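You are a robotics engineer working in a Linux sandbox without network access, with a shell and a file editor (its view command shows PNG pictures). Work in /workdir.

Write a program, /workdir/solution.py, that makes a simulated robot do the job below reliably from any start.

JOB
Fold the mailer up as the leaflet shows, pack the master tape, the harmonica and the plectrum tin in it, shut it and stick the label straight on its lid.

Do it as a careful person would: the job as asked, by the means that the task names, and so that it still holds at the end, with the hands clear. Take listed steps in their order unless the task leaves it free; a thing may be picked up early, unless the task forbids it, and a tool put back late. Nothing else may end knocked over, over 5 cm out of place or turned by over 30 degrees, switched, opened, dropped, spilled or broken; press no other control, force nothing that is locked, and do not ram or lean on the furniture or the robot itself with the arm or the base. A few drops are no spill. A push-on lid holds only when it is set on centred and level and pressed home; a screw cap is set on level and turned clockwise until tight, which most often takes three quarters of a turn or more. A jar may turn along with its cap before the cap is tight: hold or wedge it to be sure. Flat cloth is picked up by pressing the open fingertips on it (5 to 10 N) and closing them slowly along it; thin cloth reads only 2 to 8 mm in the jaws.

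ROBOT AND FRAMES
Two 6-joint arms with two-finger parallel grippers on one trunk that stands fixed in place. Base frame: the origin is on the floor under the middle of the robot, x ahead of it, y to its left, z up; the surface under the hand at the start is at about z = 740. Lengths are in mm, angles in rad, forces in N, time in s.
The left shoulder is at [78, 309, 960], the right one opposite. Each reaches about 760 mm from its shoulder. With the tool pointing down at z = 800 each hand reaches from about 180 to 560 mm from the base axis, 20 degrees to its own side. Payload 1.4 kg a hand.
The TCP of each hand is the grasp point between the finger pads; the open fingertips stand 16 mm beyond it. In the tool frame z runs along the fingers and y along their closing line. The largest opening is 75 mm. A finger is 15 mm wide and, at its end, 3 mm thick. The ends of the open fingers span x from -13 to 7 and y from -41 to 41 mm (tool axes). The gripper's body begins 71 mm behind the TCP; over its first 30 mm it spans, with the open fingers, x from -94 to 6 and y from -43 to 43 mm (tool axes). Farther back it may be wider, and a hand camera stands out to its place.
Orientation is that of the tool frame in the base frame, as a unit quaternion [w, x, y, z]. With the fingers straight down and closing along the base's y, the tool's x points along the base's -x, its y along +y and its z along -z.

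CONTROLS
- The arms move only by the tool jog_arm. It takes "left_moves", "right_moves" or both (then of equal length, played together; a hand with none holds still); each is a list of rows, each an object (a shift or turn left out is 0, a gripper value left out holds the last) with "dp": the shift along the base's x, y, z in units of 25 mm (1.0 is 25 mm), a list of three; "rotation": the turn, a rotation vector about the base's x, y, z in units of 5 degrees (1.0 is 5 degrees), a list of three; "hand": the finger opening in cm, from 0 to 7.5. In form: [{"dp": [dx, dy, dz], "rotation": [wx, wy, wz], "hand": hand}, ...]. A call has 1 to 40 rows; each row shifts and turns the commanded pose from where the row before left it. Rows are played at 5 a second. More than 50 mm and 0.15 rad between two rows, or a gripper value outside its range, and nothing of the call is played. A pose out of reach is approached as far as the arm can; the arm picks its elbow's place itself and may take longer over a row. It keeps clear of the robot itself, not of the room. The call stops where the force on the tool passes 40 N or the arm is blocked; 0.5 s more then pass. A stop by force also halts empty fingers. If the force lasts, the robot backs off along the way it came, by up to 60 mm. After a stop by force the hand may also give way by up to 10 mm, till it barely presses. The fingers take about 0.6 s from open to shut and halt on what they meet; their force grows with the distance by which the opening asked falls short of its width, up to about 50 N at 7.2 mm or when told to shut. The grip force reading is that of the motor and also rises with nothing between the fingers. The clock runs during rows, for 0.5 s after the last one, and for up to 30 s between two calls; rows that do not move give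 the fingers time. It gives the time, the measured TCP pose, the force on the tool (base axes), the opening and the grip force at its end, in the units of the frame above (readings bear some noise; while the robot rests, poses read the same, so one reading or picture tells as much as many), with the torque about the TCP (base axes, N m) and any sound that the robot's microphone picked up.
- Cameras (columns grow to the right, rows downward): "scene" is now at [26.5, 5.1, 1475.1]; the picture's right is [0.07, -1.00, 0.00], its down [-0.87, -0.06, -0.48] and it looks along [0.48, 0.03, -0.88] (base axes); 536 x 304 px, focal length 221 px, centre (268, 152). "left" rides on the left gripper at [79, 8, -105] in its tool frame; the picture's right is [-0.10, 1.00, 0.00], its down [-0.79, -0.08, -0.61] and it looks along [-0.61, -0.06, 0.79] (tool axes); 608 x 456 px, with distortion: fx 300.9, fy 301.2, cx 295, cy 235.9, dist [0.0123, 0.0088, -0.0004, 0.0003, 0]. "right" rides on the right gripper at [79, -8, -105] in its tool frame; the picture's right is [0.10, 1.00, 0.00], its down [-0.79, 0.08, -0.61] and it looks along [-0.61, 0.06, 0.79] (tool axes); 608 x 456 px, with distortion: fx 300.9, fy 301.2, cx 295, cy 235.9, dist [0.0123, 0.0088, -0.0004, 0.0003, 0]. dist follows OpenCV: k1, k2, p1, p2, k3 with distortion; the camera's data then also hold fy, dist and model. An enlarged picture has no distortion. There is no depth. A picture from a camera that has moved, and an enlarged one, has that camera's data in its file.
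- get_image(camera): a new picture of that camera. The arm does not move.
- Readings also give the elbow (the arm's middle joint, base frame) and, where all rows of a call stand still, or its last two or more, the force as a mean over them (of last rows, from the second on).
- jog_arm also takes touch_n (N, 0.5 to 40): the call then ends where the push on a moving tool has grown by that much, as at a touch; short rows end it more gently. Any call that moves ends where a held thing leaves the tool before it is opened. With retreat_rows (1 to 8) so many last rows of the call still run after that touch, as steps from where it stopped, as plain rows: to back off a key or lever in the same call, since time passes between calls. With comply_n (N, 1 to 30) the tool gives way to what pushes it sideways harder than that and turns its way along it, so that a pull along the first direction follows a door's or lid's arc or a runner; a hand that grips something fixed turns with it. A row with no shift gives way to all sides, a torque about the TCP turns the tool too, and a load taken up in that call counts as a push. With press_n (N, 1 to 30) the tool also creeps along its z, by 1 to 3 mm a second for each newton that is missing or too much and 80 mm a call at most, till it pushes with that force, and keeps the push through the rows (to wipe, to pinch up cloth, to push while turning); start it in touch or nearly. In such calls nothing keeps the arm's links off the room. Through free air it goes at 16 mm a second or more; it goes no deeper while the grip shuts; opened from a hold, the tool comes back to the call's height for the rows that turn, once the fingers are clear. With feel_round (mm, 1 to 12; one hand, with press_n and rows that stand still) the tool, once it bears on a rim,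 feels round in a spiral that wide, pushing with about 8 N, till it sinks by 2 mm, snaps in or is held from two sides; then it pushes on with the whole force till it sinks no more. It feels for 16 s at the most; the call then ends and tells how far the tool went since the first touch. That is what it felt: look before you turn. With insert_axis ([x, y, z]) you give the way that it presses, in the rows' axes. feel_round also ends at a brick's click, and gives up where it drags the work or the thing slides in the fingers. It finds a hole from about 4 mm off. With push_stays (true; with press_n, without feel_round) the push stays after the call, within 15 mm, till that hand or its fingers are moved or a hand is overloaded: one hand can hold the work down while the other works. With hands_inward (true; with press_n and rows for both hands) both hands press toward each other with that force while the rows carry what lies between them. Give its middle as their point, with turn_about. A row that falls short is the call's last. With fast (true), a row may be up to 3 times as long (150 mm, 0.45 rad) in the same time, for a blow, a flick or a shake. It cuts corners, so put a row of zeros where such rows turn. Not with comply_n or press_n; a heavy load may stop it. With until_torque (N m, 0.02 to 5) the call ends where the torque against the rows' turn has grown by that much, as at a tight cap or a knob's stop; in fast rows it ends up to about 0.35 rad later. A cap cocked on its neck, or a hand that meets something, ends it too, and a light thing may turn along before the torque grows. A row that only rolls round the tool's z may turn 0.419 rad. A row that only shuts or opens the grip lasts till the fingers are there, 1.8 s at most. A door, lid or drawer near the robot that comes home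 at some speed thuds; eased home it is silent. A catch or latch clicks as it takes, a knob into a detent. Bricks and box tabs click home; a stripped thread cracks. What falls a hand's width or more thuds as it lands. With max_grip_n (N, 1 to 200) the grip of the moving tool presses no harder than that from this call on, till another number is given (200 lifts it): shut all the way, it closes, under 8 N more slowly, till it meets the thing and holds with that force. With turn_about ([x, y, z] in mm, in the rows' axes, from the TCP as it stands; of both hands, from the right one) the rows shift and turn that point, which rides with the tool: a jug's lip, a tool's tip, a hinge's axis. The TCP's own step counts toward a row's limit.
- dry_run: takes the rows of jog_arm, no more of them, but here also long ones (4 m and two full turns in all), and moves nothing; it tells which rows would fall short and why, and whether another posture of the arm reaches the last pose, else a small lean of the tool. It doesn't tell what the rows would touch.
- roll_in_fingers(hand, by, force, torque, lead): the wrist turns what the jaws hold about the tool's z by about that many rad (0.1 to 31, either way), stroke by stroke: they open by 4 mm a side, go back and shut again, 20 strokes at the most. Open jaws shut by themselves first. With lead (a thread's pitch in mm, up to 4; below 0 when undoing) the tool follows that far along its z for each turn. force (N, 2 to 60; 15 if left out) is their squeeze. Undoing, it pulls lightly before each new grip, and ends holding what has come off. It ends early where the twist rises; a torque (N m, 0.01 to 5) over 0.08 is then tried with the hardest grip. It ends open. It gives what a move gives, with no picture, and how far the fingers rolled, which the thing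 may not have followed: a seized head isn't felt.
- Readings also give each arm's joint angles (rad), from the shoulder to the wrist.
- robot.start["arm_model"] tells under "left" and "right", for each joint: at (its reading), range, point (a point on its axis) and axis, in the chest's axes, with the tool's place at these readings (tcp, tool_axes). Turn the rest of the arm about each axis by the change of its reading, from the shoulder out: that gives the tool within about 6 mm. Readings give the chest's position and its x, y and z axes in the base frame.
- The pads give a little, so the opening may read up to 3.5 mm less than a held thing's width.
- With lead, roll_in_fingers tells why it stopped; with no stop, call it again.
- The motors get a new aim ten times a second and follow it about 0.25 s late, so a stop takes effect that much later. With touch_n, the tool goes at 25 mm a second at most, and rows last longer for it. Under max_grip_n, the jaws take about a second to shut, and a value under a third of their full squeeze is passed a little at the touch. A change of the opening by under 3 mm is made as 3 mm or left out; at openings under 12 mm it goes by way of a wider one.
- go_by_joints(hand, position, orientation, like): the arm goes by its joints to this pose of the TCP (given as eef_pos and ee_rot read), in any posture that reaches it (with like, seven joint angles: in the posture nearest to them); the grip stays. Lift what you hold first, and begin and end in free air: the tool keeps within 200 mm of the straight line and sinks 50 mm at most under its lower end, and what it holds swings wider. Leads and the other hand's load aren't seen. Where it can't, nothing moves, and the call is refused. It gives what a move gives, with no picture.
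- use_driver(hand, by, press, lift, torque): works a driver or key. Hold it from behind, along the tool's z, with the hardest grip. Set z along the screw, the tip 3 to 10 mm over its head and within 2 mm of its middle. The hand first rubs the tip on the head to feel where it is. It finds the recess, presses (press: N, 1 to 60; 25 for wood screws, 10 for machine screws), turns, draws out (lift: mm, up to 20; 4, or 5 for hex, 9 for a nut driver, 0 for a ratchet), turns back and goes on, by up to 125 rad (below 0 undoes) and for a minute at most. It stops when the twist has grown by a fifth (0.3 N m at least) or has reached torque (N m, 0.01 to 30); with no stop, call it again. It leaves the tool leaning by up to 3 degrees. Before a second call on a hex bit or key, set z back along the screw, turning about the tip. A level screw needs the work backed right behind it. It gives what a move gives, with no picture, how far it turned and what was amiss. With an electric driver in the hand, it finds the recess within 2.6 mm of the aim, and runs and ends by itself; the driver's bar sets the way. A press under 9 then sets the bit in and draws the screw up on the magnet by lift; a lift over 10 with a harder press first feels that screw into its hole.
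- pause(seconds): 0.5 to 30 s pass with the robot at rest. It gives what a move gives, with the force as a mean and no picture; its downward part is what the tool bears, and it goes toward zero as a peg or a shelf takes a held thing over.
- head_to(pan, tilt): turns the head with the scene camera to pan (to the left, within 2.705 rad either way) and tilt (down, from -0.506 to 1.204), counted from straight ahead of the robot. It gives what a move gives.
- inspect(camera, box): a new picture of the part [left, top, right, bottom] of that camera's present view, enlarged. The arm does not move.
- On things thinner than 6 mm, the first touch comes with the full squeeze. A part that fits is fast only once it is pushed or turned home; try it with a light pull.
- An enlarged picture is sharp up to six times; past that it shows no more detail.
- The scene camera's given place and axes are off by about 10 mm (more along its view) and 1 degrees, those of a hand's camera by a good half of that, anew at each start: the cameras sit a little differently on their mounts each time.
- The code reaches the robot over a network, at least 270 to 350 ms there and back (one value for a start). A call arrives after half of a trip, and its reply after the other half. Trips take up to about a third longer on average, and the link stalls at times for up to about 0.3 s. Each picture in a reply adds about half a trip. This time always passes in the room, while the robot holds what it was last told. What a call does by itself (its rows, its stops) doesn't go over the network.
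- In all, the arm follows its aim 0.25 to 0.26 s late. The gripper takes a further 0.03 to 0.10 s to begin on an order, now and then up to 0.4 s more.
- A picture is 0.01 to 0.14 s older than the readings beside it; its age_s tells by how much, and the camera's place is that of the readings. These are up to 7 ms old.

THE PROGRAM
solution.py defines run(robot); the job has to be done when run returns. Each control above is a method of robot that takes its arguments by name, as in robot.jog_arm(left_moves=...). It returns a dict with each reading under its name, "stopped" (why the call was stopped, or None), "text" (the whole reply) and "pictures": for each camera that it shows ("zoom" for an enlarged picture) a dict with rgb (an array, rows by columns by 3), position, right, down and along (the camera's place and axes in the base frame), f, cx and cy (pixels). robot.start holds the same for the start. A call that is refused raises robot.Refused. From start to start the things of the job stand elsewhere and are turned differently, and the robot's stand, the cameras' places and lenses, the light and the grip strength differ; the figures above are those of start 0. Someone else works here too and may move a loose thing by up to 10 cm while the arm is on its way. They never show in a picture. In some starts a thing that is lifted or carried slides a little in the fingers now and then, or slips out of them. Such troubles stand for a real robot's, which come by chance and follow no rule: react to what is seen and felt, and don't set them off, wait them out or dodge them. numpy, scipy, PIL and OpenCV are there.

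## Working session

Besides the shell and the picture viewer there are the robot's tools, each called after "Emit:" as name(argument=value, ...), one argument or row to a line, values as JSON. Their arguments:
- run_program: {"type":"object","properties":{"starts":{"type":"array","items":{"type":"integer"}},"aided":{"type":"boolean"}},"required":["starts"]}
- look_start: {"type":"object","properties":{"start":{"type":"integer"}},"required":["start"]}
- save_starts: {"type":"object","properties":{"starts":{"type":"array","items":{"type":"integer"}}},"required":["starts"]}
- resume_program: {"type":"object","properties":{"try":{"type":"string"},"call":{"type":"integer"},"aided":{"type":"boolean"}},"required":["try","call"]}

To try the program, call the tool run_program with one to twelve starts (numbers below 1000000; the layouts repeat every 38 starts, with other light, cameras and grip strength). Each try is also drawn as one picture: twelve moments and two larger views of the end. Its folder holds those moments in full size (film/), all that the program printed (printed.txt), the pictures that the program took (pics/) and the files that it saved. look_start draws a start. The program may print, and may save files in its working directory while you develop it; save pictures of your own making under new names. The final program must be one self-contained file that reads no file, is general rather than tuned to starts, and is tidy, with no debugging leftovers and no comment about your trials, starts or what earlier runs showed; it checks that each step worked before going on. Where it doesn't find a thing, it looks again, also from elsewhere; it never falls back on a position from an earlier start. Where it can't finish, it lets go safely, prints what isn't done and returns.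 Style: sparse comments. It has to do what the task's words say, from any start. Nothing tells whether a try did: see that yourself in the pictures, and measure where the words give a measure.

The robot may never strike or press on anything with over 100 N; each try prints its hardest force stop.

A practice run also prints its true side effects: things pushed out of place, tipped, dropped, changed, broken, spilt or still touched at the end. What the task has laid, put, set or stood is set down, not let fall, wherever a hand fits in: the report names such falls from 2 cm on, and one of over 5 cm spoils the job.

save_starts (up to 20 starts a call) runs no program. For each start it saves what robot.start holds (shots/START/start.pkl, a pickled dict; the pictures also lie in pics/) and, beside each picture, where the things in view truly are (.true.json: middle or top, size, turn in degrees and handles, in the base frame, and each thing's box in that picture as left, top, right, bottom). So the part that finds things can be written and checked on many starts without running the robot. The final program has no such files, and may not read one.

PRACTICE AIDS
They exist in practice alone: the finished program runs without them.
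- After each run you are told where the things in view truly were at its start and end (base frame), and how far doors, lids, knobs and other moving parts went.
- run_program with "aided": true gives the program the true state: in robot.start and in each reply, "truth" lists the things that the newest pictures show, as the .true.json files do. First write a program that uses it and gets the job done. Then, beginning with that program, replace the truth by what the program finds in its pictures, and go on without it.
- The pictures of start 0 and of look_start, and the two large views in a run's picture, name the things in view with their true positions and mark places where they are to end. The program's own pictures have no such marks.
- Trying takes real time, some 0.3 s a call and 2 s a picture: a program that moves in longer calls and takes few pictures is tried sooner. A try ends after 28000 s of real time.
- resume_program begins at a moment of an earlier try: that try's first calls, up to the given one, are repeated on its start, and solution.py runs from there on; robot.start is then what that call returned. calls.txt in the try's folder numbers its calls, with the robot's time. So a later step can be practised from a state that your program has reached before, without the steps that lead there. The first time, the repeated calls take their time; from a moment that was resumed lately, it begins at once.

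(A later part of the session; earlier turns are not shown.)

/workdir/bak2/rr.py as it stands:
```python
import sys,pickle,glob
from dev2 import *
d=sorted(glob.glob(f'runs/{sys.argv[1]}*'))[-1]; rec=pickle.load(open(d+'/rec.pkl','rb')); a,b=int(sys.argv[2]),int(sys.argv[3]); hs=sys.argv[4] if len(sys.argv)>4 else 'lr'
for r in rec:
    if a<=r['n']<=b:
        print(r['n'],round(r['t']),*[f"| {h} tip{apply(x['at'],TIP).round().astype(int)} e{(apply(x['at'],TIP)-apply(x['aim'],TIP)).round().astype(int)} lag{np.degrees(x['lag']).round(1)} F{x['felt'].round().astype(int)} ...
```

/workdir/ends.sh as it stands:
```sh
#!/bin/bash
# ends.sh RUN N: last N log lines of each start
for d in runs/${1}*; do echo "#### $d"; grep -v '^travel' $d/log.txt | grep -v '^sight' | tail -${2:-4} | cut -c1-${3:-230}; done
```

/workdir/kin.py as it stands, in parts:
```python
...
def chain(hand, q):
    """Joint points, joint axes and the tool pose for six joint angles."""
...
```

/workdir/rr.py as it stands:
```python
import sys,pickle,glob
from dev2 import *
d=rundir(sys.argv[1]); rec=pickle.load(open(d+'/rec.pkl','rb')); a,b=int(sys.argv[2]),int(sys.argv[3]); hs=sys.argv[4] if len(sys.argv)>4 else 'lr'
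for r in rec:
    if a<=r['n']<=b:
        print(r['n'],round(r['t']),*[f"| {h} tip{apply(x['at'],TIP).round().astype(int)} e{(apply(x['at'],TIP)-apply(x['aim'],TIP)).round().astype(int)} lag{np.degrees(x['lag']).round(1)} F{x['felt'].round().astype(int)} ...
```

Emit:
run_program(
  starts=[0,2,5,9,12,20,21,26],
  aided=true,
)

```text
start 0: the program ran to its end; ended at 118 s after 61 calls; force stops 0; side effects: post box front is still touched; post box left dust is still touched; picture: runs/067_start0/film.png
truly, at the start (base frame, mm): mailer middle [412.0, 32.0, 741.0], turned -125.0 degrees; master tape middle [385.0, -328.0, 752.0], turned -75.0 degrees; mailer inside top [415.0, 30.0, 743.0], turned -125.0 degrees; harmonica middle [478.0, -308.0, 753.0], turned -82.0 degrees; plectrum tin middle [563.0, -289.0, 752.0], turned -72.0 degrees; label middle [466.0, 350.0, 815.0], turned -84.0 degrees; label feeder middle [504.0, 354.0, 777.0], turned -84.0 degrees; mailer left front ear middle [398.0, 171.0, 741.0], turned to -0.0 degrees (shut 90.0, open 0.0); purple post tray middle [470.0, -309.0, 746.0], turned -78.0 degrees; mailer left inner wall middle [524.0, 194.0, 741.0], turned to 0.0 degrees (shut 90.0, open 0.0); mailer left wall top middle [502.0, 162.0, 741.0], turned to 0.0 degrees (shut 90.0, open 0.0); mailer front wall middle [337.0, 85.0, 741.0], turned to 0.0 degrees (shut 90.0, open 0.0); mailer left outer wall middle [480.0, 130.0, 741.0], turned to -0.0 degrees (shut 90.0, open 0.0); mailer right inner wall middle [300.0, -129.0, 741.0], turned to 0.0 degrees (shut 90.0, open 0.0)
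truly, at the end (base frame, mm): mailer middle [412.0, 32.0, 742.0], turned -125.0 degrees; master tape middle [385.0, -328.0, 752.0], turned -75.0 degrees; mailer inside top [416.0, 30.0, 743.0], turned -125.0 degrees; harmonica middle [478.0, -308.0, 753.0], turned -82.0 degrees; plectrum tin middle [563.0, -289.0, 752.0], turned -72.0 degrees; label middle [466.0, 350.0, 815.0], turned -84.0 degrees; mailer front wall middle [337.0, 85.0, 741.0], turned to 0.0 degrees (shut 90.0, open 0.0); mailer left lid wing middle [618.0, 10.0, 741.0], turned to 0.0 degrees (shut 90.0, open 0.0); mailer lid middle [562.0, -71.0, 741.0], turned to 0.0 degrees (shut 90.0, open 0.0); mailer right front ear middle [278.0, -2.0, 742.0], turned to 0.0 degrees (shut 90.0, open 0.0); mailer left back ear middle [547.0, 67.0, 742.0], turned to 0.0 degrees (shut 90.0, open 0.0); mailer back wall middle [488.0, -20.0, 742.0], turned to -0.0 degrees (shut 90.0, open 0.0); mailer tuck flap middle [634.0, -121.0, 742.0], turned to 0.1 degrees (shut 90.0, open 0.0); mailer right outer wall middle [345.0, -65.0, 742.0], turned to -0.0 degrees (shut 90.0, open 0.0); mailer left front ear middle [398.0, 170.0, 742.0], turned to 0.0 degrees (shut 90.0, open 0.0); mailer right wall top middle [322.0, -97.0, 742.0], turned to -0.0 degrees (shut 90.0, open 0.0)
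truly, parts that move: mailer left front ear turns from 90 (shut) to 0 (open) degrees: -0 at the start, -0 to -0 on the way, 0 at the end; mailer left inner wall turns from 90 (shut) to 0 (open) degrees: 0 at the start, 0 to 0 on the way, 0 at the end; mailer left wall top turns from 90 (shut) to 0 (open) degrees: 0 at the start, 0 to 0 on the way, 0 at the end; mailer front wall turns from 90 (shut) to 0 (open) degrees: 0 at the start, 0 to 0 on the way, 0 at the end; mailer left outer wall turns from 90 (shut) to 0 (open) degrees: -0 at the start, -0 to -0 on the way, -0 at the end; mailer right inner wall turns from 90 (shut) to 0 (open) degrees: 0 at the start, 0 to 0 on the way, 0 at the end; mailer right wall top turns from 90 (shut) to 0 (open) degrees: 0 at the start, 0 to 0 on the way, -0 at the end; mailer right back ear turns from 90 (shut) to 0 (open) degrees: 0 at the start, 0 to 0 on the way, 0 at the end

start 2: the program ran to its end; ended at 952 s after 377 calls; force stops 0; side effects: none; picture: runs/067_start2/film.png
truly, at the start (base frame, mm): mailer middle [410.0, 28.0, 741.0], turned -125.0 degrees; master tape middle [493.0, -308.0, 752.0], turned 83.0 degrees; mailer inside top [414.0, 26.0, 743.0], turned -125.0 degrees; harmonica middle [398.0, -292.0, 753.0], turned 76.0 degrees; plectrum tin middle [313.0, -277.0, 752.0], turned 86.0 degrees; label middle [425.0, 464.0, 815.0], turned -97.0 degrees; mailer front wall middle [335.0, 81.0, 741.0], turned to 0.0 degrees (shut 90.0, open 0.0); mailer left front ear middle [397.0, 167.0, 741.0], turned to -0.0 degrees (shut 90.0, open 0.0); mailer right front ear middle [276.0, -6.0, 741.0], turned to -0.0 degrees (shut 90.0, open 0.0); mailer right inner wall middle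 [298.0, -132.0, 741.0], turned to 0.0 degrees (shut 90.0, open 0.0); purple post tray middle [406.0, -293.0, 746.0], turned 80.0 degrees; mailer right wall top middle [320.0, -101.0, 741.0], turned to 0.0 degrees (shut 90.0, open 0.0); mailer left outer wall middle [479.0, 126.0, 741.0], turned to -0.0 degrees (shut 90.0, open 0.0); mailer right outer wall middle [342.0, -69.0, 741.0], turned to -0.0 degrees (shut 90.0, open 0.0); mailer right back ear middle [424.0, -110.0, 741.0], turned to 0.0 degrees (shut 90.0, open 0.0); mailer left wall top middle [501.0, 158.0, 741.0], turned to 0.0 degrees (shut 90.0, open 0.0)
truly, at the end (base frame, mm): label middle [421.0, -55.0, 812.0], turned -95.0 degrees; purple post tray middle [406.0, -293.0, 746.0], turned 80.0 degrees; mailer right wall top middle [418.0, -113.0, 813.0], turned to 79.0 degrees (shut 90.0, open 0.0); mailer right outer wall middle [417.0, -116.0, 777.0], turned to 89.7 degrees (shut 90.0, open 0.0); mailer right inner wall middle [418.0, -109.0, 779.0], turned to 100.3 degrees (shut 90.0, open 0.0); mailer right lid wing middle [420.0, -101.0, 784.0], turned to 98.4 degrees (shut 90.0, open 0.0); mailer left wall top middle [431.0, 47.0, 813.0], turned to 84.9 degrees (shut 90.0, open 0.0); mailer front wall middle [367.0, -28.0, 777.0], turned to 89.4 degrees (shut 90.0, open 0.0); mailer tuck flap middle [371.0, -28.0, 776.0], turned to 88.2 degrees (shut 90.0, open 0.0); mailer lid middle [425.0, -33.0, 810.0], turned to 91.4 degrees (shut 90.0, open 0.0); label feeder middle [463.0, 459.0, 777.0], turned -97.0 degrees; mailer left outer wall middle [431.0, 51.0, 777.0], turned to 89.6 degrees (shut 90.0, open 0.0); mailer left inner wall middle [430.0, 44.0, 778.0], turned to 94.5 degrees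 (shut 90.0, open 0.0); mailer left lid wing middle [432.0, 38.0, 784.0], turned to 91.9 degrees (shut 90.0, open 0.0); mailer back wall middle [480.0, -37.0, 777.0], turned to 91.0 degrees (shut 90.0, open 0.0)
truly, parts that move: mailer front wall turns from 90 (shut) to 0 (open) degrees: 0 at the start, 0 to 141.9 on the way, 89.4 at the end; mailer left front ear turns from 90 (shut) to 0 (open) degrees: -0 at the start, -14.1 to 164.1 on the way, 89.5 at the end; mailer right front ear turns from 90 (shut) to 0 (open) degrees: -0 at the start, -14.1 to 163.3 on the way, 89.5 at the end; mailer right inner wall turns from 90 (shut) to 0 (open) degrees: 0 at the start, 0 to 111.5 on the way, 100.3 at the end; mailer right wall top turns from 90 (shut) to 0 (open) degrees: 0 at the start, 0 to 80.6 on the way, 79 at the end; mailer left outer wall turns from 90 (shut) to 0 (open) degrees: -0 at the start, -0 to 90 on the way, 89.6 at the end; mailer right outer wall turns from 90 (shut) to 0 (open) degrees: -0 at the start, -0 to 90.4 on the way, 89.7 at the end; mailer right back ear turns from 90 (shut) to 0 (open) degrees: 0 at the start, -11.8 to 151.5 on the way, 89.5 at the end

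start 5: the program ran to its end; ended at 729 s after 292 calls; force stops 0; side effects: post box right side is still touched; post box right inner is still touched; picture: runs/067_start5/film.png
truly, at the start (base frame, mm): mailer middle [508.0, -2.0, 741.0], turned 41.0 degrees; master tape middle [489.0, -476.0, 752.0], turned -19.0 degrees; mailer inside top [506.0, 1.0, 743.0], turned 41.0 degrees; harmonica middle [525.0, -387.0, 753.0], turned -26.0 degrees; plectrum tin middle [558.0, -307.0, 752.0], turned -16.0 degrees; label middle [523.0, 390.0, 815.0], turned -116.0 degrees; mailer left lid wing middle [315.0, 72.0, 741.0], turned to 0.0 degrees (shut 90.0, open 0.0); mailer left back ear middle [369.0, -2.0, 741.0], turned to 0.0 degrees (shut 90.0, open 0.0); mailer lid middle [389.0, 136.0, 741.0], turned to -0.0 degrees (shut 90.0, open 0.0); mailer tuck flap middle [332.0, 202.0, 741.0], turned to -0.0 degrees (shut 90.0, open 0.0); mailer back wall middle [448.0, 68.0, 741.0], turned to -0.0 degrees (shut 90.0, open 0.0); mailer left wall top middle [389.0, -105.0, 741.0], turned to 0.0 degrees (shut 90.0, open 0.0); mailer left outer wall middle [418.0, -80.0, 741.0], turned to -0.0 degrees (shut 90.0, open 0.0); mailer left inner wall middle [360.0, -130.0, 741.0], turned to 0.0 degrees (shut 90.0, open 0.0); mailer right lid wing middle [464.0, 200.0, 741.0], turned to 0.0 degrees (shut 90.0, open 0.0); mailer right back ear middle [529.0, 135.0, 741.0], turned to 0.0 degrees (shut 90.0, open 0.0)
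truly, at the end (base frame, mm): mailer middle [198.0, -369.0, 936.0], turned -64.0 degrees; master tape middle [489.0, -476.0, 752.0], turned -19.0 degrees; harmonica middle [525.0, -387.0, 753.0], turned -26.0 degrees; plectrum tin middle [558.0, -307.0, 752.0], turned -16.0 degrees; label middle [523.0, 390.0, 815.0], turned -116.0 degrees; mailer right outer wall middle [250.0, -416.0, 995.0], turned to 87.9 degrees (shut 90.0, open 0.0); mailer right inner wall middle [247.0, -389.0, 992.0], turned to 103.2 degrees (shut 90.0, open 0.0); mailer right wall top middle [270.0, -392.0, 1017.0], turned to 41.7 degrees (shut 90.0, open 0.0); mailer right front ear middle [222.0, -411.0, 1017.0], turned to 89.5 degrees (shut 90.0, open 0.0); mailer front wall middle [172.0, -347.0, 996.0], turned to 83.8 degrees (shut 90.0, open 0.0); mailer back wall middle [263.0, -350.0, 916.0], turned to 82.2 degrees (shut 90.0, open 0.0); mailer right lid wing middle [359.0, -376.0, 1004.0], turned to -0.8 degrees (shut 90.0, open 0.0); mailer lid middle [321.0, -297.0, 959.0], turned to -1.5 degrees (shut 90.0, open 0.0); mailer left front ear middle [161.0, -282.0, 944.0], turned to 89.3 degrees (shut 90.0, open 0.0); mailer left inner wall middle [194.0, -238.0, 927.0], turned to 65.7 degrees (shut 90.0, open 0.0); mailer left outer wall middle [167.0, -267.0, 898.0], turned to 39.2 degrees (shut 90.0, open 0.0)
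truly, parts that move: mailer left lid wing turns from 90 (shut) to 0 (open) degrees: 0 at the start, 0 to 0.2 on the way, 0 at the end; mailer left back ear turns from 90 (shut) to 0 (open) degrees: 0 at the start, -9.5 to 158.6 on the way, 87.6 at the end; mailer lid turns from 90 (shut) to 0 (open) degrees: -0 at the start, -7.3 to 11.8 on the way, -1.5 at the end; mailer tuck flap turns from 90 (shut) to 0 (open) degrees: -0 at the start, -1.2 to 4 on the way, -1.2 at the end; mailer back wall turns from 90 (shut) to 0 (open) degrees: -0 at the start, -0 to 139.7 on the way, 82.2 at the end; mailer left wall top turns from 90 (shut) to 0 (open) degrees: 0 at the start, -0.1 to 70.9 on the way, 40.5 at the end; mailer left outer wall turns from 90 (shut) to 0 (open) degrees: -0 at the start, -0.1 to 90.2 on the way, 39.2 at the end; mailer left inner wall turns from 90 (shut) to 0 (open) degrees: 0 at the start, 0 to 112.6 on the way, 65.7 at the end

start 9: the program ran to its end; ended at 119 s after 61 calls; force stops 0; side effects: post box front is still touched; post box flap is still touched; picture: runs/067_start9/film.png
truly, at the start (base frame, mm): mailer middle [386.0, 60.0, 741.0], turned -91.0 degrees; master tape middle [389.0, -382.0, 752.0], turned -97.0 degrees; mailer inside top [390.0, 60.0, 743.0], turned -91.0 degrees; harmonica middle [484.0, -398.0, 753.0], turned -104.0 degrees; plectrum tin middle [570.0, -413.0, 752.0], turned -94.0 degrees; label middle [417.0, 382.0, 815.0], turned -91.0 degrees; mailer front wall middle [294.0, 61.0, 741.0], turned to 0.0 degrees (shut 90.0, open 0.0); mailer right inner wall middle [383.0, -136.0, 741.0], turned to 0.0 degrees (shut 90.0, open 0.0); mailer left front ear middle [297.0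, 167.0, 741.0], turned to -0.0 degrees (shut 90.0, open 0.0); mailer right wall top middle [384.0, -98.0, 741.0], turned to 0.0 degrees (shut 90.0, open 0.0); mailer right front ear middle [294.0, -44.0, 741.0], turned to -0.0 degrees (shut 90.0, open 0.0); mailer right outer wall middle [384.0, -59.0, 741.0], turned to -0.0 degrees (shut 90.0, open 0.0); mailer left outer wall middle [388.0, 179.0, 741.0], turned to -0.0 degrees (shut 90.0, open 0.0); mailer left wall top middle [388.0, 218.0, 741.0], turned to 0.0 degrees (shut 90.0, open 0.0); mailer right back ear middle [475.0, -46.0, 741.0], turned to 0.0 degrees (shut 90.0, open 0.0); mailer back wall middle [478.0, 59.0, 741.0], turned to -0.0 degrees (shut 90.0, open 0.0)
truly, at the end (base frame, mm): mailer middle [386.0, 60.0, 742.0], turned -91.0 degrees; master tape middle [389.0, -382.0, 752.0], turned -97.0 degrees; mailer inside top [390.0, 60.0, 743.0], turned -91.0 degrees; harmonica middle [484.0, -398.0, 753.0], turned -104.0 degrees; plectrum tin middle [570.0, -413.0, 752.0], turned -94.0 degrees; label middle [417.0, 382.0, 815.0], turned -91.0 degrees; mailer tuck flap middle [655.0, 57.0, 741.0], turned to 0.0 degrees (shut 90.0, open 0.0); mailer front wall middle [295.0, 61.0, 741.0], turned to 0.0 degrees (shut 90.0, open 0.0); mailer left front ear middle [297.0, 166.0, 742.0], turned to 0.0 degrees (shut 90.0, open 0.0); mailer lid middle [569.0, 58.0, 741.0], turned to -0.0 degrees (shut 90.0, open 0.0); mailer right lid wing middle [567.0, -40.0, 742.0], turned to 0.0 degrees (shut 90.0, open 0.0); mailer left outer wall middle [388.0, 179.0, 742.0], turned to 0.0 degrees (shut 90.0, open 0.0); mailer left wall top middle [388.0, 218.0, 742.0], turned to -0.0 degrees (shut 90.0, open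 0.0); mailer left lid wing middle [569.0, 156.0, 742.0], turned to 0.0 degrees (shut 90.0, open 0.0); mailer right front ear middle [294.0, -44.0, 742.0], turned to 0.0 degrees (shut 90.0, open 0.0); mailer back wall middle [478.0, 59.0, 742.0], turned to -0.0 degrees (shut 90.0, open 0.0)
truly, parts that move: mailer front wall turns from 90 (shut) to 0 (open) degrees: 0 at the start, 0 to 0 on the way, 0 at the end; mailer right inner wall turns from 90 (shut) to 0 (open) degrees: 0 at the start, 0 to 0 on the way, 0 at the end; mailer left front ear turns from 90 (shut) to 0 (open) degrees: -0 at the start, -0 to -0 on the way, 0 at the end; mailer right wall top turns from 90 (shut) to 0 (open) degrees: 0 at the start, 0 to 0 on the way, 0 at the end; mailer right front ear turns from 90 (shut) to 0 (open) degrees: -0 at the start, -0 to -0 on the way, 0 at the end; mailer right outer wall turns from 90 (shut) to 0 (open) degrees: -0 at the start, -0 to -0 on the way, -0 at the end; mailer left outer wall turns from 90 (shut) to 0 (open) degrees: -0 at the start, -0 to -0 on the way, 0 at the end; mailer left wall top turns from 90 (shut) to 0 (open) degrees: 0 at the start, 0 to 0 on the way, -0 at the end

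start 12: the program ran to its end; ended at 119 s after 61 calls; force stops 0; side effects: post box right dust is still touched; post box left inner is still touched; picture: runs/067_start12/film.png
truly, at the start (base frame, mm): mailer middle [462.0, 104.0, 741.0], turned -113.0 degrees; master tape middle [720.0, -288.0, 752.0], turned 102.0 degrees; mailer inside top [465.0, 103.0, 743.0], turned -113.0 degrees; harmonica middle [625.0, -304.0, 753.0], turned 95.0 degrees; plectrum tin middle [539.0, -318.0, 752.0], turned 105.0 degrees; label middle [593.0, 406.0, 815.0], turned -55.0 degrees; mailer right front ear middle [338.0, 42.0, 741.0], turned to -0.0 degrees (shut 90.0, open 0.0); mailer front wall middle [377.0, 139.0, 741.0], turned to 0.0 degrees (shut 90.0, open 0.0); mailer right outer wall middle [416.0, -6.0, 741.0], turned to -0.0 degrees (shut 90.0, open 0.0); mailer right wall top middle [401.0, -42.0, 741.0], turned to 0.0 degrees (shut 90.0, open 0.0); mailer left front ear middle [418.0, 236.0, 741.0], turned to -0.0 degrees (shut 90.0, open 0.0); mailer right inner wall middle [386.0, -77.0, 741.0], turned to 0.0 degrees (shut 90.0, open 0.0); mailer right back ear middle [505.0, -28.0, 741.0], turned to 0.0 degrees (shut 90.0, open 0.0); mailer left outer wall middle [507.0, 214.0, 741.0], turned to -0.0 degrees (shut 90.0, open 0.0); mailer back wall middle [547.0, 69.0, 741.0], turned to -0.0 degrees (shut 90.0, open 0.0); mailer left wall top middle [522.0, 250.0, 741.0], turned to 0.0 degrees (shut 90.0, open 0.0)
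truly, at the end (base frame, mm): mailer middle [463.0, 105.0, 742.0], turned -113.0 degrees; master tape middle [720.0, -288.0, 752.0], turned 102.0 degrees; mailer inside top [467.0, 103.0, 743.0], turned -113.0 degrees; plectrum tin middle [539.0, -318.0, 752.0], turned 105.0 degrees; label middle [593.0, 406.0, 815.0], turned -55.0 degrees; mailer right lid wing middle [593.0, -57.0, 741.0], turned to 0.0 degrees (shut 90.0, open 0.0); mailer left inner wall middle [540.0, 285.0, 741.0], turned to 0.1 degrees (shut 90.0, open 0.0); mailer left wall top middle [525.0, 250.0, 741.0], turned to -0.1 degrees (shut 90.0, open 0.0); mailer left outer wall middle [510.0, 214.0, 742.0], turned to -0.0 degrees (shut 90.0, open 0.0); mailer right back ear middle [506.0, -27.0, 742.0], turned to 0.0 degrees (shut 90.0, open 0.0); mailer lid middle [631.0, 34.0, 741.0], turned to 0.0 degrees (shut 90.0, open 0.0); mailer left front ear middle [421.0, 237.0, 742.0], turned to -0.0 degrees (shut 90.0, open 0.0); mailer back wall middle [548.0, 69.0, 742.0], turned to -0.0 degrees (shut 90.0, open 0.0); mailer tuck flap middle [711.0, 0.0, 742.0], turned to 0.0 degrees (shut 90.0, open 0.0); mailer left back ear middle [588.0, 166.0, 742.0], turned to 0.0 degrees (shut 90.0, open 0.0); mailer right outer wall middle [417.0, -5.0, 742.0], turned to 0.0 degrees (shut 90.0, open 0.0)
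truly, parts that move: mailer right front ear turns from 90 (shut) to 0 (open) degrees: -0 at the start, -0 to -0 on the way, -0 at the end; mailer front wall turns from 90 (shut) to 0 (open) degrees: 0 at the start, 0 to 0 on the way, 0 at the end; mailer right outer wall turns from 90 (shut) to 0 (open) degrees: -0 at the start, -0 to -0 on the way, 0 at the end; mailer right wall top turns from 90 (shut) to 0 (open) degrees: 0 at the start, 0 to 0 on the way, 0 at the end; mailer left front ear turns from 90 (shut) to 0 (open) degrees: -0 at the start, -0 to -0 on the way, -0 at the end; mailer right inner wall turns from 90 (shut) to 0 (open) degrees: 0 at the start, 0 to 0 on the way, 0 at the end; mailer right back ear turns from 90 (shut) to 0 (open) degrees: 0 at the start, 0 to 0 on the way, 0 at the end; mailer left outer wall turns from 90 (shut) to 0 (open) degrees: -0 at the start, -0 to -0 on the way, -0 at the end

start 20: the program ran to its end; ended at 118 s after 61 calls; force stops 0; side effects: post box front is still touched; post box flap is still touched; picture: runs/067_start20/film.png
truly, at the start (base frame, mm): mailer middle [549.0, 92.0, 741.0], turned 124.0 degrees; master tape middle [594.0, -345.0, 752.0], turned 123.0 degrees; mailer inside top [546.0, 89.0, 743.0], turned 124.0 degrees; harmonica middle [511.0, -394.0, 753.0], turned 116.0 degrees; plectrum tin middle [436.0, -438.0, 752.0], turned 126.0 degrees; label middle [537.0, 346.0, 815.0], turned -80.0 degrees; mailer right inner wall middle [439.0, 254.0, 741.0], turned to 0.0 degrees (shut 90.0, open 0.0); purple post tray middle [518.0, -390.0, 746.0], turned 120.0 degrees; mailer right wall top middle [461.0, 223.0, 741.0], turned to 0.0 degrees (shut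 90.0, open 0.0); label feeder middle [574.0, 353.0, 777.0], turned -80.0 degrees; mailer right outer wall middle [483.0, 190.0, 741.0], turned to -0.0 degrees (shut 90.0, open 0.0); mailer right back ear middle [415.0, 128.0, 741.0], turned to 0.0 degrees (shut 90.0, open 0.0); mailer right front ear middle [565.0, 230.0, 741.0], turned to -0.0 degrees (shut 90.0, open 0.0); mailer right lid wing middle [343.0, 72.0, 741.0], turned to 0.0 degrees (shut 90.0, open 0.0)
truly, at the end (base frame, mm): mailer middle [549.0, 92.0, 741.0], turned 124.0 degrees; master tape middle [594.0, -345.0, 752.0], turned 123.0 degrees; mailer inside top [546.0, 89.0, 743.0], turned 124.0 degrees; plectrum tin middle [436.0, -438.0, 752.0], turned 126.0 degrees; label middle [537.0, 346.0, 815.0], turned -80.0 degrees; mailer front wall middle [625.0, 143.0, 741.0], turned to 0.0 degrees (shut 90.0, open 0.0); mailer tuck flap middle [326.0, -58.0, 741.0], turned to -0.0 degrees (shut 90.0, open 0.0); mailer left front ear middle [683.0, 55.0, 742.0], turned to 0.0 degrees (shut 90.0, open 0.0); mailer lid middle [398.0, -10.0, 741.0], turned to -0.0 degrees (shut 90.0, open 0.0); mailer left lid wing middle [453.0, -92.0, 742.0], turned to 0.0 degrees (shut 90.0, open 0.0); mailer left outer wall middle [616.0, -7.0, 742.0], turned to 0.0 degrees (shut 90.0, open 0.0); mailer right front ear middle [566.0, 229.0, 742.0], turned to 0.0 degrees (shut 90.0, open 0.0); mailer left wall top middle [637.0, -39.0, 742.0], turned to -0.0 degrees (shut 90.0, open 0.0); mailer right lid wing middle [343.0, 72.0, 742.0], turned to 0.0 degrees (shut 90.0, open 0.0); mailer right outer wall middle [483.0, 190.0, 742.0], turned to 0.0 degrees (shut 90.0, open 0.0); mailer back wall middle [473.0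, 40.0, 742.0], turned to 0.0 degrees (shut 90.0, open 0.0)
truly, parts that move: mailer right inner wall turns from 90 (shut) to 0 (open) degrees: 0 at the start, 0 to 0 on the way, 0 at the end; mailer right wall top turns from 90 (shut) to 0 (open) degrees: 0 at the start, 0 to 0 on the way, 0 at the end; mailer right outer wall turns from 90 (shut) to 0 (open) degrees: -0 at the start, -0 to -0 on the way, 0 at the end; mailer right back ear turns from 90 (shut) to 0 (open) degrees: 0 at the start, 0 to 0 on the way, 0 at the end; mailer right front ear turns from 90 (shut) to 0 (open) degrees: -0 at the start, -0 to -0 on the way, 0 at the end; mailer right lid wing turns from 90 (shut) to 0 (open) degrees: 0 at the start, 0 to 0 on the way, 0 at the end; mailer back wall turns from 90 (shut) to 0 (open) degrees: -0 at the start, -0 to -0 on the way, 0 at the end; mailer lid turns from 90 (shut) to 0 (open) degrees: -0 at the start, -0 to -0 on the way, -0 at the end

start 21: the program ran to its end; ended at 116 s after 61 calls; force stops 0; side effects: post box front is still touched; post box flap is still touched; picture: runs/067_start21/film.png
truly, at the start (base frame, mm): mailer middle [402.0, -11.0, 741.0], turned -102.0 degrees; master tape middle [550.0, -368.0, 752.0], turned 83.0 degrees; mailer inside top [406.0, -12.0, 743.0], turned -102.0 degrees; harmonica middle [455.0, -352.0, 753.0], turned 76.0 degrees; plectrum tin middle [369.0, -336.0, 752.0], turned 86.0 degrees; label middle [439.0, 334.0, 815.0], turned -97.0 degrees; label feeder middle [476.0, 329.0, 777.0], turned -97.0 degrees; mailer left inner wall middle [443.0, 181.0, 741.0], turned to 0.0 degrees (shut 90.0, open 0.0); purple post tray middle [463.0, -353.0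, 746.0], turned 80.0 degrees; mailer left wall top middle [435.0, 144.0, 741.0], turned to 0.0 degrees (shut 90.0, open 0.0); mailer left front ear middle [335.0, 111.0, 741.0], turned to -0.0 degrees (shut 90.0, open 0.0); mailer left outer wall middle [427.0, 106.0, 741.0], turned to -0.0 degrees (shut 90.0, open 0.0); mailer right inner wall middle [362.0, -203.0, 741.0], turned to 0.0 degrees (shut 90.0, open 0.0); mailer front wall middle [313.0, 8.0, 741.0], turned to 0.0 degrees (shut 90.0, open 0.0); mailer left back ear middle [513.0, 74.0, 741.0], turned to 0.0 degrees (shut 90.0, open 0.0)
truly, at the end (base frame, mm): mailer middle [402.0, -11.0, 742.0], turned -102.0 degrees; master tape middle [550.0, -368.0, 752.0], turned 83.0 degrees; mailer inside top [406.0, -12.0, 743.0], turned -102.0 degrees; harmonica middle [455.0, -352.0, 753.0], turned 76.0 degrees; plectrum tin middle [369.0, -336.0, 752.0], turned 86.0 degrees; label middle [439.0, 334.0, 815.0], turned -97.0 degrees; mailer tuck flap middle [666.0, -66.0, 741.0], turned to 0.0 degrees (shut 90.0, open 0.0); mailer front wall middle [313.0, 8.0, 741.0], turned to 0.0 degrees (shut 90.0, open 0.0); mailer left front ear middle [335.0, 111.0, 742.0], turned to 0.0 degrees (shut 90.0, open 0.0); mailer lid middle [581.0, -48.0, 741.0], turned to -0.0 degrees (shut 90.0, open 0.0); mailer left lid wing middle [601.0, 48.0, 742.0], turned to 0.0 degrees (shut 90.0, open 0.0); mailer left outer wall middle [427.0, 106.0, 742.0], turned to 0.0 degrees (shut 90.0, open 0.0); mailer right lid wing middle [561.0, -144.0, 742.0], turned to 0.0 degrees (shut 90.0, open 0.0); mailer left wall top middle [435.0, 144.0, 742.0], turned to -0.0 degrees (shut 90.0, open 0.0); mailer right front ear middle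 [292.0, -95.0, 742.0], turned to 0.0 degrees (shut 90.0, open 0.0); mailer back wall middle [493.0, -30.0, 742.0], turned to -0.0 degrees (shut 90.0, open 0.0)
truly, parts that move: mailer left inner wall turns from 90 (shut) to 0 (open) degrees: 0 at the start, 0 to 0 on the way, 0 at the end; mailer left wall top turns from 90 (shut) to 0 (open) degrees: 0 at the start, 0 to 0 on the way, -0 at the end; mailer left front ear turns from 90 (shut) to 0 (open) degrees: -0 at the start, -0 to -0 on the way, 0 at the end; mailer left outer wall turns from 90 (shut) to 0 (open) degrees: -0 at the start, -0 to -0 on the way, 0 at the end; mailer right inner wall turns from 90 (shut) to 0 (open) degrees: 0 at the start, 0 to 0 on the way, 0 at the end; mailer front wall turns from 90 (shut) to 0 (open) degrees: 0 at the start, 0 to 0 on the way, 0 at the end; mailer left back ear turns from 90 (shut) to 0 (open) degrees: 0 at the start, 0 to 0 on the way, 0 at the end; mailer right wall top turns from 90 (shut) to 0 (open) degrees: 0 at the start, 0 to 0 on the way, 0 at the end

start 26: the program ran to its end; ended at 116 s after 61 calls; force stops 0; side effects: post box left front ear is still touched; post box right dust is still touched; picture: runs/067_start26/film.png
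truly, at the start (base frame, mm): mailer middle [449.0, 102.0, 741.0], turned -87.0 degrees; master tape middle [437.0, -327.0, 752.0], turned -77.0 degrees; mailer inside top [453.0, 102.0, 743.0], turned -87.0 degrees; harmonica middle [531.0, -309.0, 753.0], turned -84.0 degrees; label middle [536.0, 427.0, 815.0], turned -93.0 degrees; mailer right front ear middle [364.0, -8.0, 741.0], turned to -0.0 degrees (shut 90.0, open 0.0); mailer right inner wall middle [460.0, -94.0, 741.0], turned to 0.0 degrees (shut 90.0, open 0.0); mailer right wall top middle [458.0, -55.0, 741.0], turned to 0.0 degrees (shut 90.0, open 0.0); mailer right outer wall middle [456.0, -17.0, 741.0], turned to -0.0 degrees (shut 90.0, open 0.0); mailer front wall middle [358.0, 97.0, 741.0], turned to 0.0 degrees (shut 90.0, open 0.0); mailer left inner wall middle [439.0, 298.0, 741.0], turned to 0.0 degrees (shut 90.0, open 0.0); mailer right back ear middle [545.0, 2.0, 741.0], turned to 0.0 degrees (shut 90.0, open 0.0); mailer left wall top middle [441.0, 260.0, 741.0], turned to 0.0 degrees (shut 90.0, open 0.0); purple post tray middle [523.0, -311.0, 746.0], turned -80.0 degrees; mailer left front ear middle [354.0, 202.0, 741.0], turned to -0.0 degrees (shut 90.0, open 0.0); label feeder middle [574.0, 425.0, 777.0], turned -93.0 degrees
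truly, at the end (base frame, mm): mailer middle [450.0, 102.0, 742.0], turned -87.0 degrees; master tape middle [437.0, -327.0, 752.0], turned -77.0 degrees; mailer inside top [454.0, 102.0, 743.0], turned -87.0 degrees; harmonica middle [531.0, -309.0, 753.0], turned -84.0 degrees; plectrum tin middle [617.0, -293.0, 752.0], turned -74.0 degrees; label middle [536.0, 427.0, 815.0], turned -93.0 degrees; mailer left front ear middle [354.0, 202.0, 741.0], turned to -0.0 degrees (shut 90.0, open 0.0); mailer right lid wing middle [637.0, 13.0, 741.0], turned to 0.0 degrees (shut 90.0, open 0.0); mailer right back ear middle [546.0, 2.0, 742.0], turned to 0.0 degrees (shut 90.0, open 0.0); mailer lid middle [632.0, 112.0, 741.0], turned to 0.0 degrees (shut 90.0, open 0.0); mailer left outer wall middle [443.0, 221.0, 742.0], turned to 0.0 degrees (shut 90.0, open 0.0); mailer front wall middle [358.0, 97.0, 741.0], turned to 0.0 degrees (shut 90.0, open 0.0); mailer left wall top middle [441.0, 259.0, 742.0], turned to -0.0 degrees (shut 90.0, open 0.0); mailer back wall middle [542.0, 107.0, 741.0], turned to -0.0 degrees (shut 90.0, open 0.0); mailer tuck flap middle [719.0, 116.0, 742.0], turned to 0.0 degrees (shut 90.0, open 0.0); mailer left inner wall middle [439.0, 298.0, 742.0], turned to -0.0 degrees (shut 90.0, open 0.0)
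truly, parts that move: mailer right front ear turns from 90 (shut) to 0 (open) degrees: -0 at the start, -0 to -0 on the way, -0 at the end; mailer right inner wall turns from 90 (shut) to 0 (open) degrees: 0 at the start, 0 to 0 on the way, 0 at the end; mailer right wall top turns from 90 (shut) to 0 (open) degrees: 0 at the start, 0 to 0 on the way, 0 at the end; mailer right outer wall turns from 90 (shut) to 0 (open) degrees: -0 at the start, -0 to -0 on the way, -0 at the end; mailer front wall turns from 90 (shut) to 0 (open) degrees: 0 at the start, 0 to 0 on the way, 0 at the end; mailer left inner wall turns from 90 (shut) to 0 (open) degrees: 0 at the start, 0 to 0 on the way, -0 at the end; mailer right back ear turns from 90 (shut) to 0 (open) degrees: 0 at the start, 0 to 0 on the way, 0 at the end; mailer left wall top turns from 90 (shut) to 0 (open) degrees: 0 at the start, 0 to 0 on the way, -0 at the end
```

```bash
cd /workdir; ./ends.sh 067 5 260
```

```text
#### runs/067_start0
locate [421.2  22.4] -125.32 {} moved [ 0.5  0.9 -0. ] sd [1.1 1.  0.2] 537 561
   truth [412.0, 32.0, 741.0] -125.0 
STOPPED 60 stopped in row 7 (right hand): the arm was blocked; the commanded pose is now the measured one
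FAILED stopped in row 7 (right hand): the arm was blocked; the commanded pose is now the measured one ['back_wall:48', 'bring:167', 'slide_blank:151', 'slide:144', 'drag:175', 'move:55', 'play:33', 'play:92']

#### runs/067_start12
locate [466.7 106.2] -111.99 {} moved [ 0.2  0.6 -0. ] sd [1.2 1.  0.2] 482 519
   truth [462.0, 104.0, 741.0] -113.0 
STOPPED 60 stopped in row 7 (right hand): the arm was blocked; the commanded pose is now the measured one
FAILED stopped in row 7 (right hand): the arm was blocked; the commanded pose is now the measured one ['back_wall:48', 'bring:167', 'slide_blank:151', 'slide:144', 'drag:175', 'move:55', 'play:33', 'play:92']

#### runs/067_start2
label plan [-0.1  1.   0. ] -1.0 (25, 25) 13.69
held label [-9.9 -1.5 -1.5] -0.03 1.0 [421.5 -51.5 860.3] -94.87 {'name': 'label', 'centre': [426.0, -50.0, 859.0], 'size': [64.0, 90.0, 0.0], 'yaw': -95.0, 'tilt': 33, 'foot_top_z': [836.0, 883.0], 'n': 349}
held label [ 0.4 -0.5 -1.5] -0.17 1.0 [425.  -58.6 862.4] -94.54 {'name': 'label', 'centre': [429.0, -57.0, 860.0], 'size': [64.0, 90.0, 0.0], 'yaw': -95.0, 'tilt': 33, 'foot_top_z': [837.0, 884.0], 'n': 351}
label [21.5 -0.5 72. ] 179.77 0.73 1.0
CHECKPOINT stick_label call 377 t 951.3
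#### runs/067_start20
locate [542.6 103.3] 123.88 {} moved [-0.1  0.3 -0. ] sd [1.2 1.  0.1] 644 676
   truth [549.0, 92.0, 741.0] 124.0 
STOPPED 60 stopped in row 7 (left hand): the arm was blocked; the commanded pose is now the measured one
FAILED stopped in row 7 (left hand): the arm was blocked; the commanded pose is now the measured one ['back_wall:48', 'bring:167', 'slide_blank:151', 'slide:144', 'drag:175', 'move:55', 'play:33', 'play:92']

#### runs/067_start21
locate [408.2 -17. ] -101.92 {} moved [ 0.2  1.7 -0.1] sd [1.1 1.2 0.2] 475 560
   truth [402.0, -11.0, 741.0] -102.0 
STOPPED 60 stopped in row 7 (right hand): the arm was blocked; the commanded pose is now the measured one
FAILED stopped in row 7 (right hand): the arm was blocked; the commanded pose is now the measured one ['back_wall:48', 'bring:167', 'slide_blank:151', 'slide:144', 'drag:175', 'move:55', 'play:33', 'play:92']

#### runs/067_start26
locate [451.3 109.1] -86.75 {} moved [ 0.   1.1 -0.1] sd [1.  1.  0.1] 669 687
   truth [449.0, 102.0, 741.0] -87.0 
STOPPED 60 stopped in row 7 (right hand): the arm was blocked; the commanded pose is now the measured one
FAILED stopped in row 7 (right hand): the arm was blocked; the commanded pose is now the measured one ['back_wall:48', 'bring:167', 'slide_blank:151', 'slide:144', 'drag:175', 'move:55', 'play:33', 'play:92']

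#### runs/067_start5
locate [ 256.  -203.7] -112.31 {'lid': -6} moved [-0.2  3.  -0.3] sd [1.9 2.  0.9 0.8] 36 712
STOPPED 286 stopped in row 9 (right hand): the held thing left the tool; the commanded pose is now the measured one
locate [ 251.8 -202.8] -153.45 {'lid': -2} moved [ 1.2 -0.6 -1.4] sd [3.9 4.2 1.4 1.3] 13 619
FAILED the mailer could not be made out ['left_wall:100', 'locate:137']
back=82.2 front=83.8 bearL=87.6 fearL=89.3 innerL=65.7 outerL=39.2 lid=-1.5 fearR=89.5 innerR=103.2 wingR=-0.8 outerR=87.9 topR=41.7
#### runs/067_start9
locate [397.1  63.2] -90.19 {} moved [ 0.3  0.6 -0.1] sd [1.1 1.  0.1] 554 560
   truth [386.0, 60.0, 741.0] -91.0 
STOPPED 60 stopped in row 7 (right hand): the arm was blocked (hand on something outside); the commanded pose is now the measured one
FAILED stopped in row 7 (right hand): the arm was blocked (hand on something outside); the commanded pose is now the measured one ['back_wall:48', 'bring:167', 'slide_blank:151', 'slide:144', 'drag:175', 'move:55', 'play:33', 'play:92']
```

View /workdir/runs/067_start2/film.png

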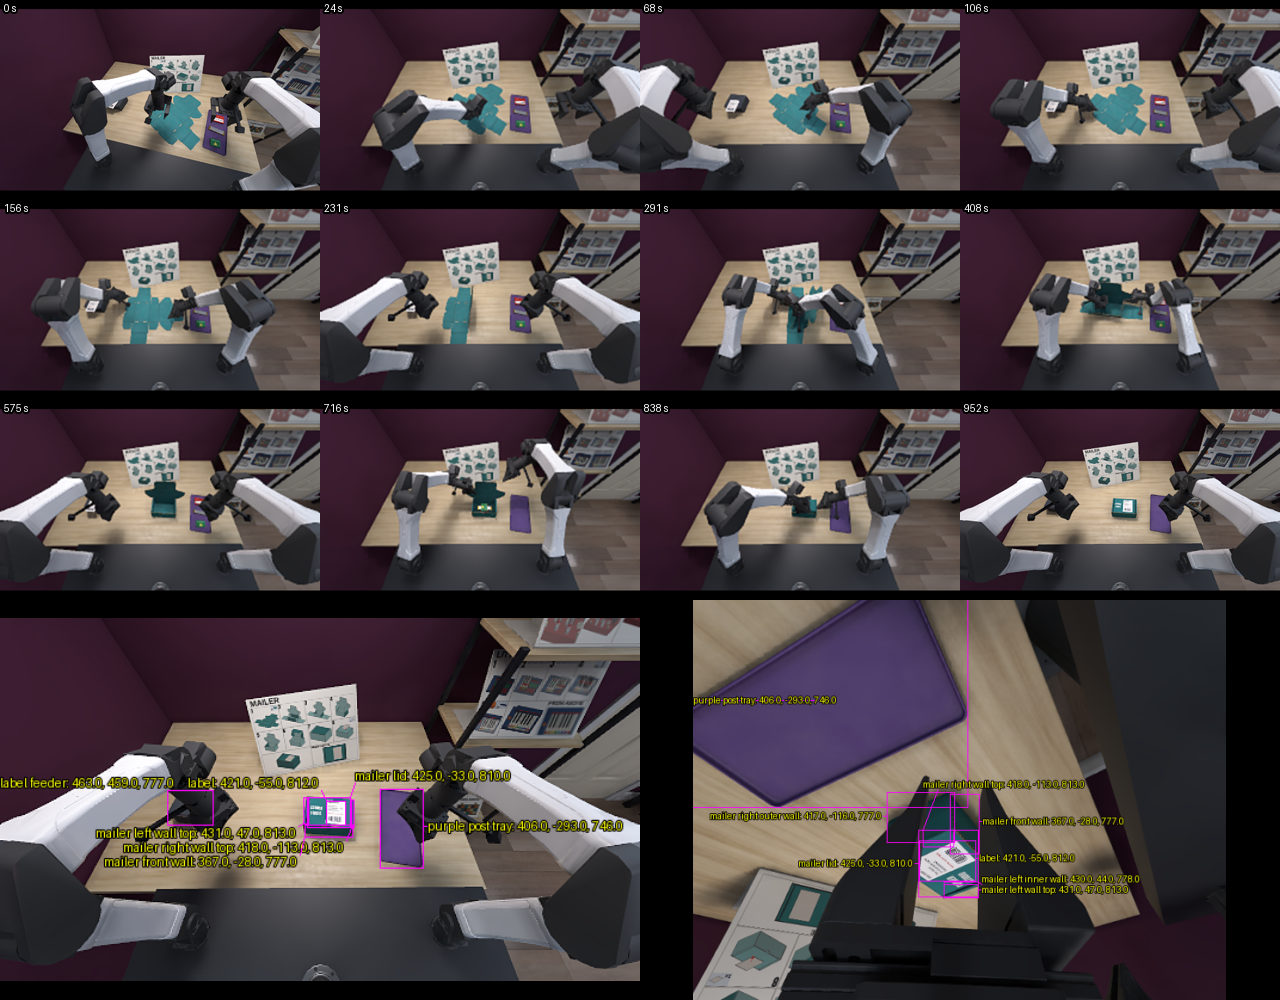

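```bash
cd /workdir; for s in 0 9 20; do python3 rr.py 067_start$s 59 60; done; python3 - <<'EOF'
import pickle
from dev2 import *
for s in (0,2,5):
    rec=pickle.load(open(f'runs/067_start{s}/rec.pkl','rb')); out=[]
    for r in rec:
        for h,x in zip(HANDS,r['arms']):
            g=gap(x['cmd'],chain(h,x['q'])[2]); out.append((round(g[0]),round(g[1]),r['n'],h[0],x['push'].round().tolist()))
    print(s,sorted(out,reverse=True)[:12])
EOF
grep -A3 '^ *6[01]' runs/067_start0/calls.txt | cut -c1-900 | head -8
```

```text
59 114 | l tip[328  42 755] e[-3 -2 -1] lag[-0.   0.8  0.4 -0.7 -0.7 -1.1] F[1 0 1] p[0 0 0] | r tip[616 -20 753] e[-2 -2 -3] lag[-0.3  1.4  0.3 -1.   0.4  0.3] F[1 1 2] p[0 0 0]
60 117 | l tip[332  44 742] e[0 0 0] lag[0. 0. 0. 0. 0. 0.] F[0 0 3] p[0 0 0] | r tip[617 -21 739] e[0 0 0] lag[0. 0. 0. 0. 0. 0.] F[-1 -1  4] p[0 0 0]
59 116 | l tip[308  99 756] e[-4  0  0] lag[-0.5  0.9  0.4 -1.2 -0.8 -0.1] F[0 0 0] p[0 0 0] | r tip[650  32 753] e[-2 -1 -3] lag[-0.3  1.2  0.7 -1.5 -0.7  0.5] F[1 2 1] p[0 0 0]
60 118 | l tip[310  99 742] e[0 0 0] lag[0. 0. 0. 0. 0. 0.] F[0 0 3] p[0 0 0] | r tip[652  31 741] e[0 0 0] lag[0. 0. 0. 0. 0. 0.] F[-2 -2  4] p[0 0 0]
59 114 | l tip[629 124 752] e[-4  3 -4] lag[-0.2  1.3  0.1 -1.3 -0.6 -0.1] F[ 1 -1  2] p[0 0 0] | r tip[343 -63 755] e[-5  1 -1] lag[-0.7  1.3 -0.2 -0.7 -0.9 -0.2] F[0 0 1] p[0 0 0]
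60 117 | l tip[632 121 741] e[0 0 0] lag[0. 0. 0. 0. 0. 0.] F[-2  0  2] p[0 0 0] | r tip[344 -64 739] e[0 0 0] lag[0. 0. 0. 0. 0. 0.] F[ 0 -1  4] p[0 0 0]
0 [(14, 1, 59, 'r', [0.0, 0.0, 0.0]), (10, 2, 44, 'r', [0.0, 0.0, 0.0]), (10, 2, 38, 'r', [0.0, 0.0, 0.0]), (10, 2, 17, 'l', [0.0, 0.0, 0.0]), (10, 1, 48, 'r', [0.0, 0.0, 0.0]), (10, 1, 34, 'r', [0.0, 0.0, 0.0]), (9, 2, 23, 'l', [0.0, 0.0, 0.0]), (8, 1, 55, 'r', [0.0, 0.0, 0.0]), (8, 1, 31, 'l', [0.0, 0.0, 0.0]), (8, 1, 13, 'l', [0.0, 0.0, 0.0]), (7, 2, 54, 'l', [0.0, 0.0, 0.0]), (7, 2, 29, 'l', [0.0, 0.0, 0.0])]
2 [(98, 17, 207, 'l', [0.0, 0.0, -15.0]), (94, 16, 178, 'r', [0.0, 0.0, -15.0]), (88, 15, 60, 'r', [0.0, 0.0, -11.0]), (87, 16, 61, 'r', [-5.0, 3.0, -11.0]), (80, 14, 184, 'r', [0.0, 0.0, -12.0]), (80, 14, 179, 'l', [0.0, 0.0, -20.0]), (80, 14, 178, 'l', [0.0, 0.0, -20.0]), (80, 14, 177, 'l', [0.0, 0.0, -20.0]), (80, 14, 176, 'l', [0.0, 0.0, -20.0]), (80, 14, 175, 'l', [0.0, 0.0, -20.0]), (80, 14, 174, 'l', [0.0, 0.0, -20.0]), (80, 14, 173, 'l', [0.0, 0.0, -20.0])]
5 [(99, 15, 74, 'l', [0.0, 0.0, -11.0]), (97, 16, 236, 'r', [0.0, 0.0, -15.0]), (94, 18, 75, 'l', [-5.0, 2.0, -11.0]), (93, 16, 266, 'l', [0.0, 0.0, -15.0]), (78, 14, 214, 'l', [0.0, 0.0, -20.0]), (78, 14, 213, 'l', [0.0, 0.0, -20.0]), (78, 14, 212, 'l', [0.0, 0.0, -20.0]), (78, 14, 211, 'l', [0.0, 0.0, -20.0]), (78, 14, 209, 'l', [0.0, 0.0, -20.0]), (78, 14, 208, 'l', [0.0, 0.0, -20.0]), (78, 14, 206, 'l', [0.0, 0.0, -20.0]), (78, 14, 205, 'l', [0.0, 0.0, -20.0])]
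60 116.9 s jog_arm
61 117.3 s inspect
```

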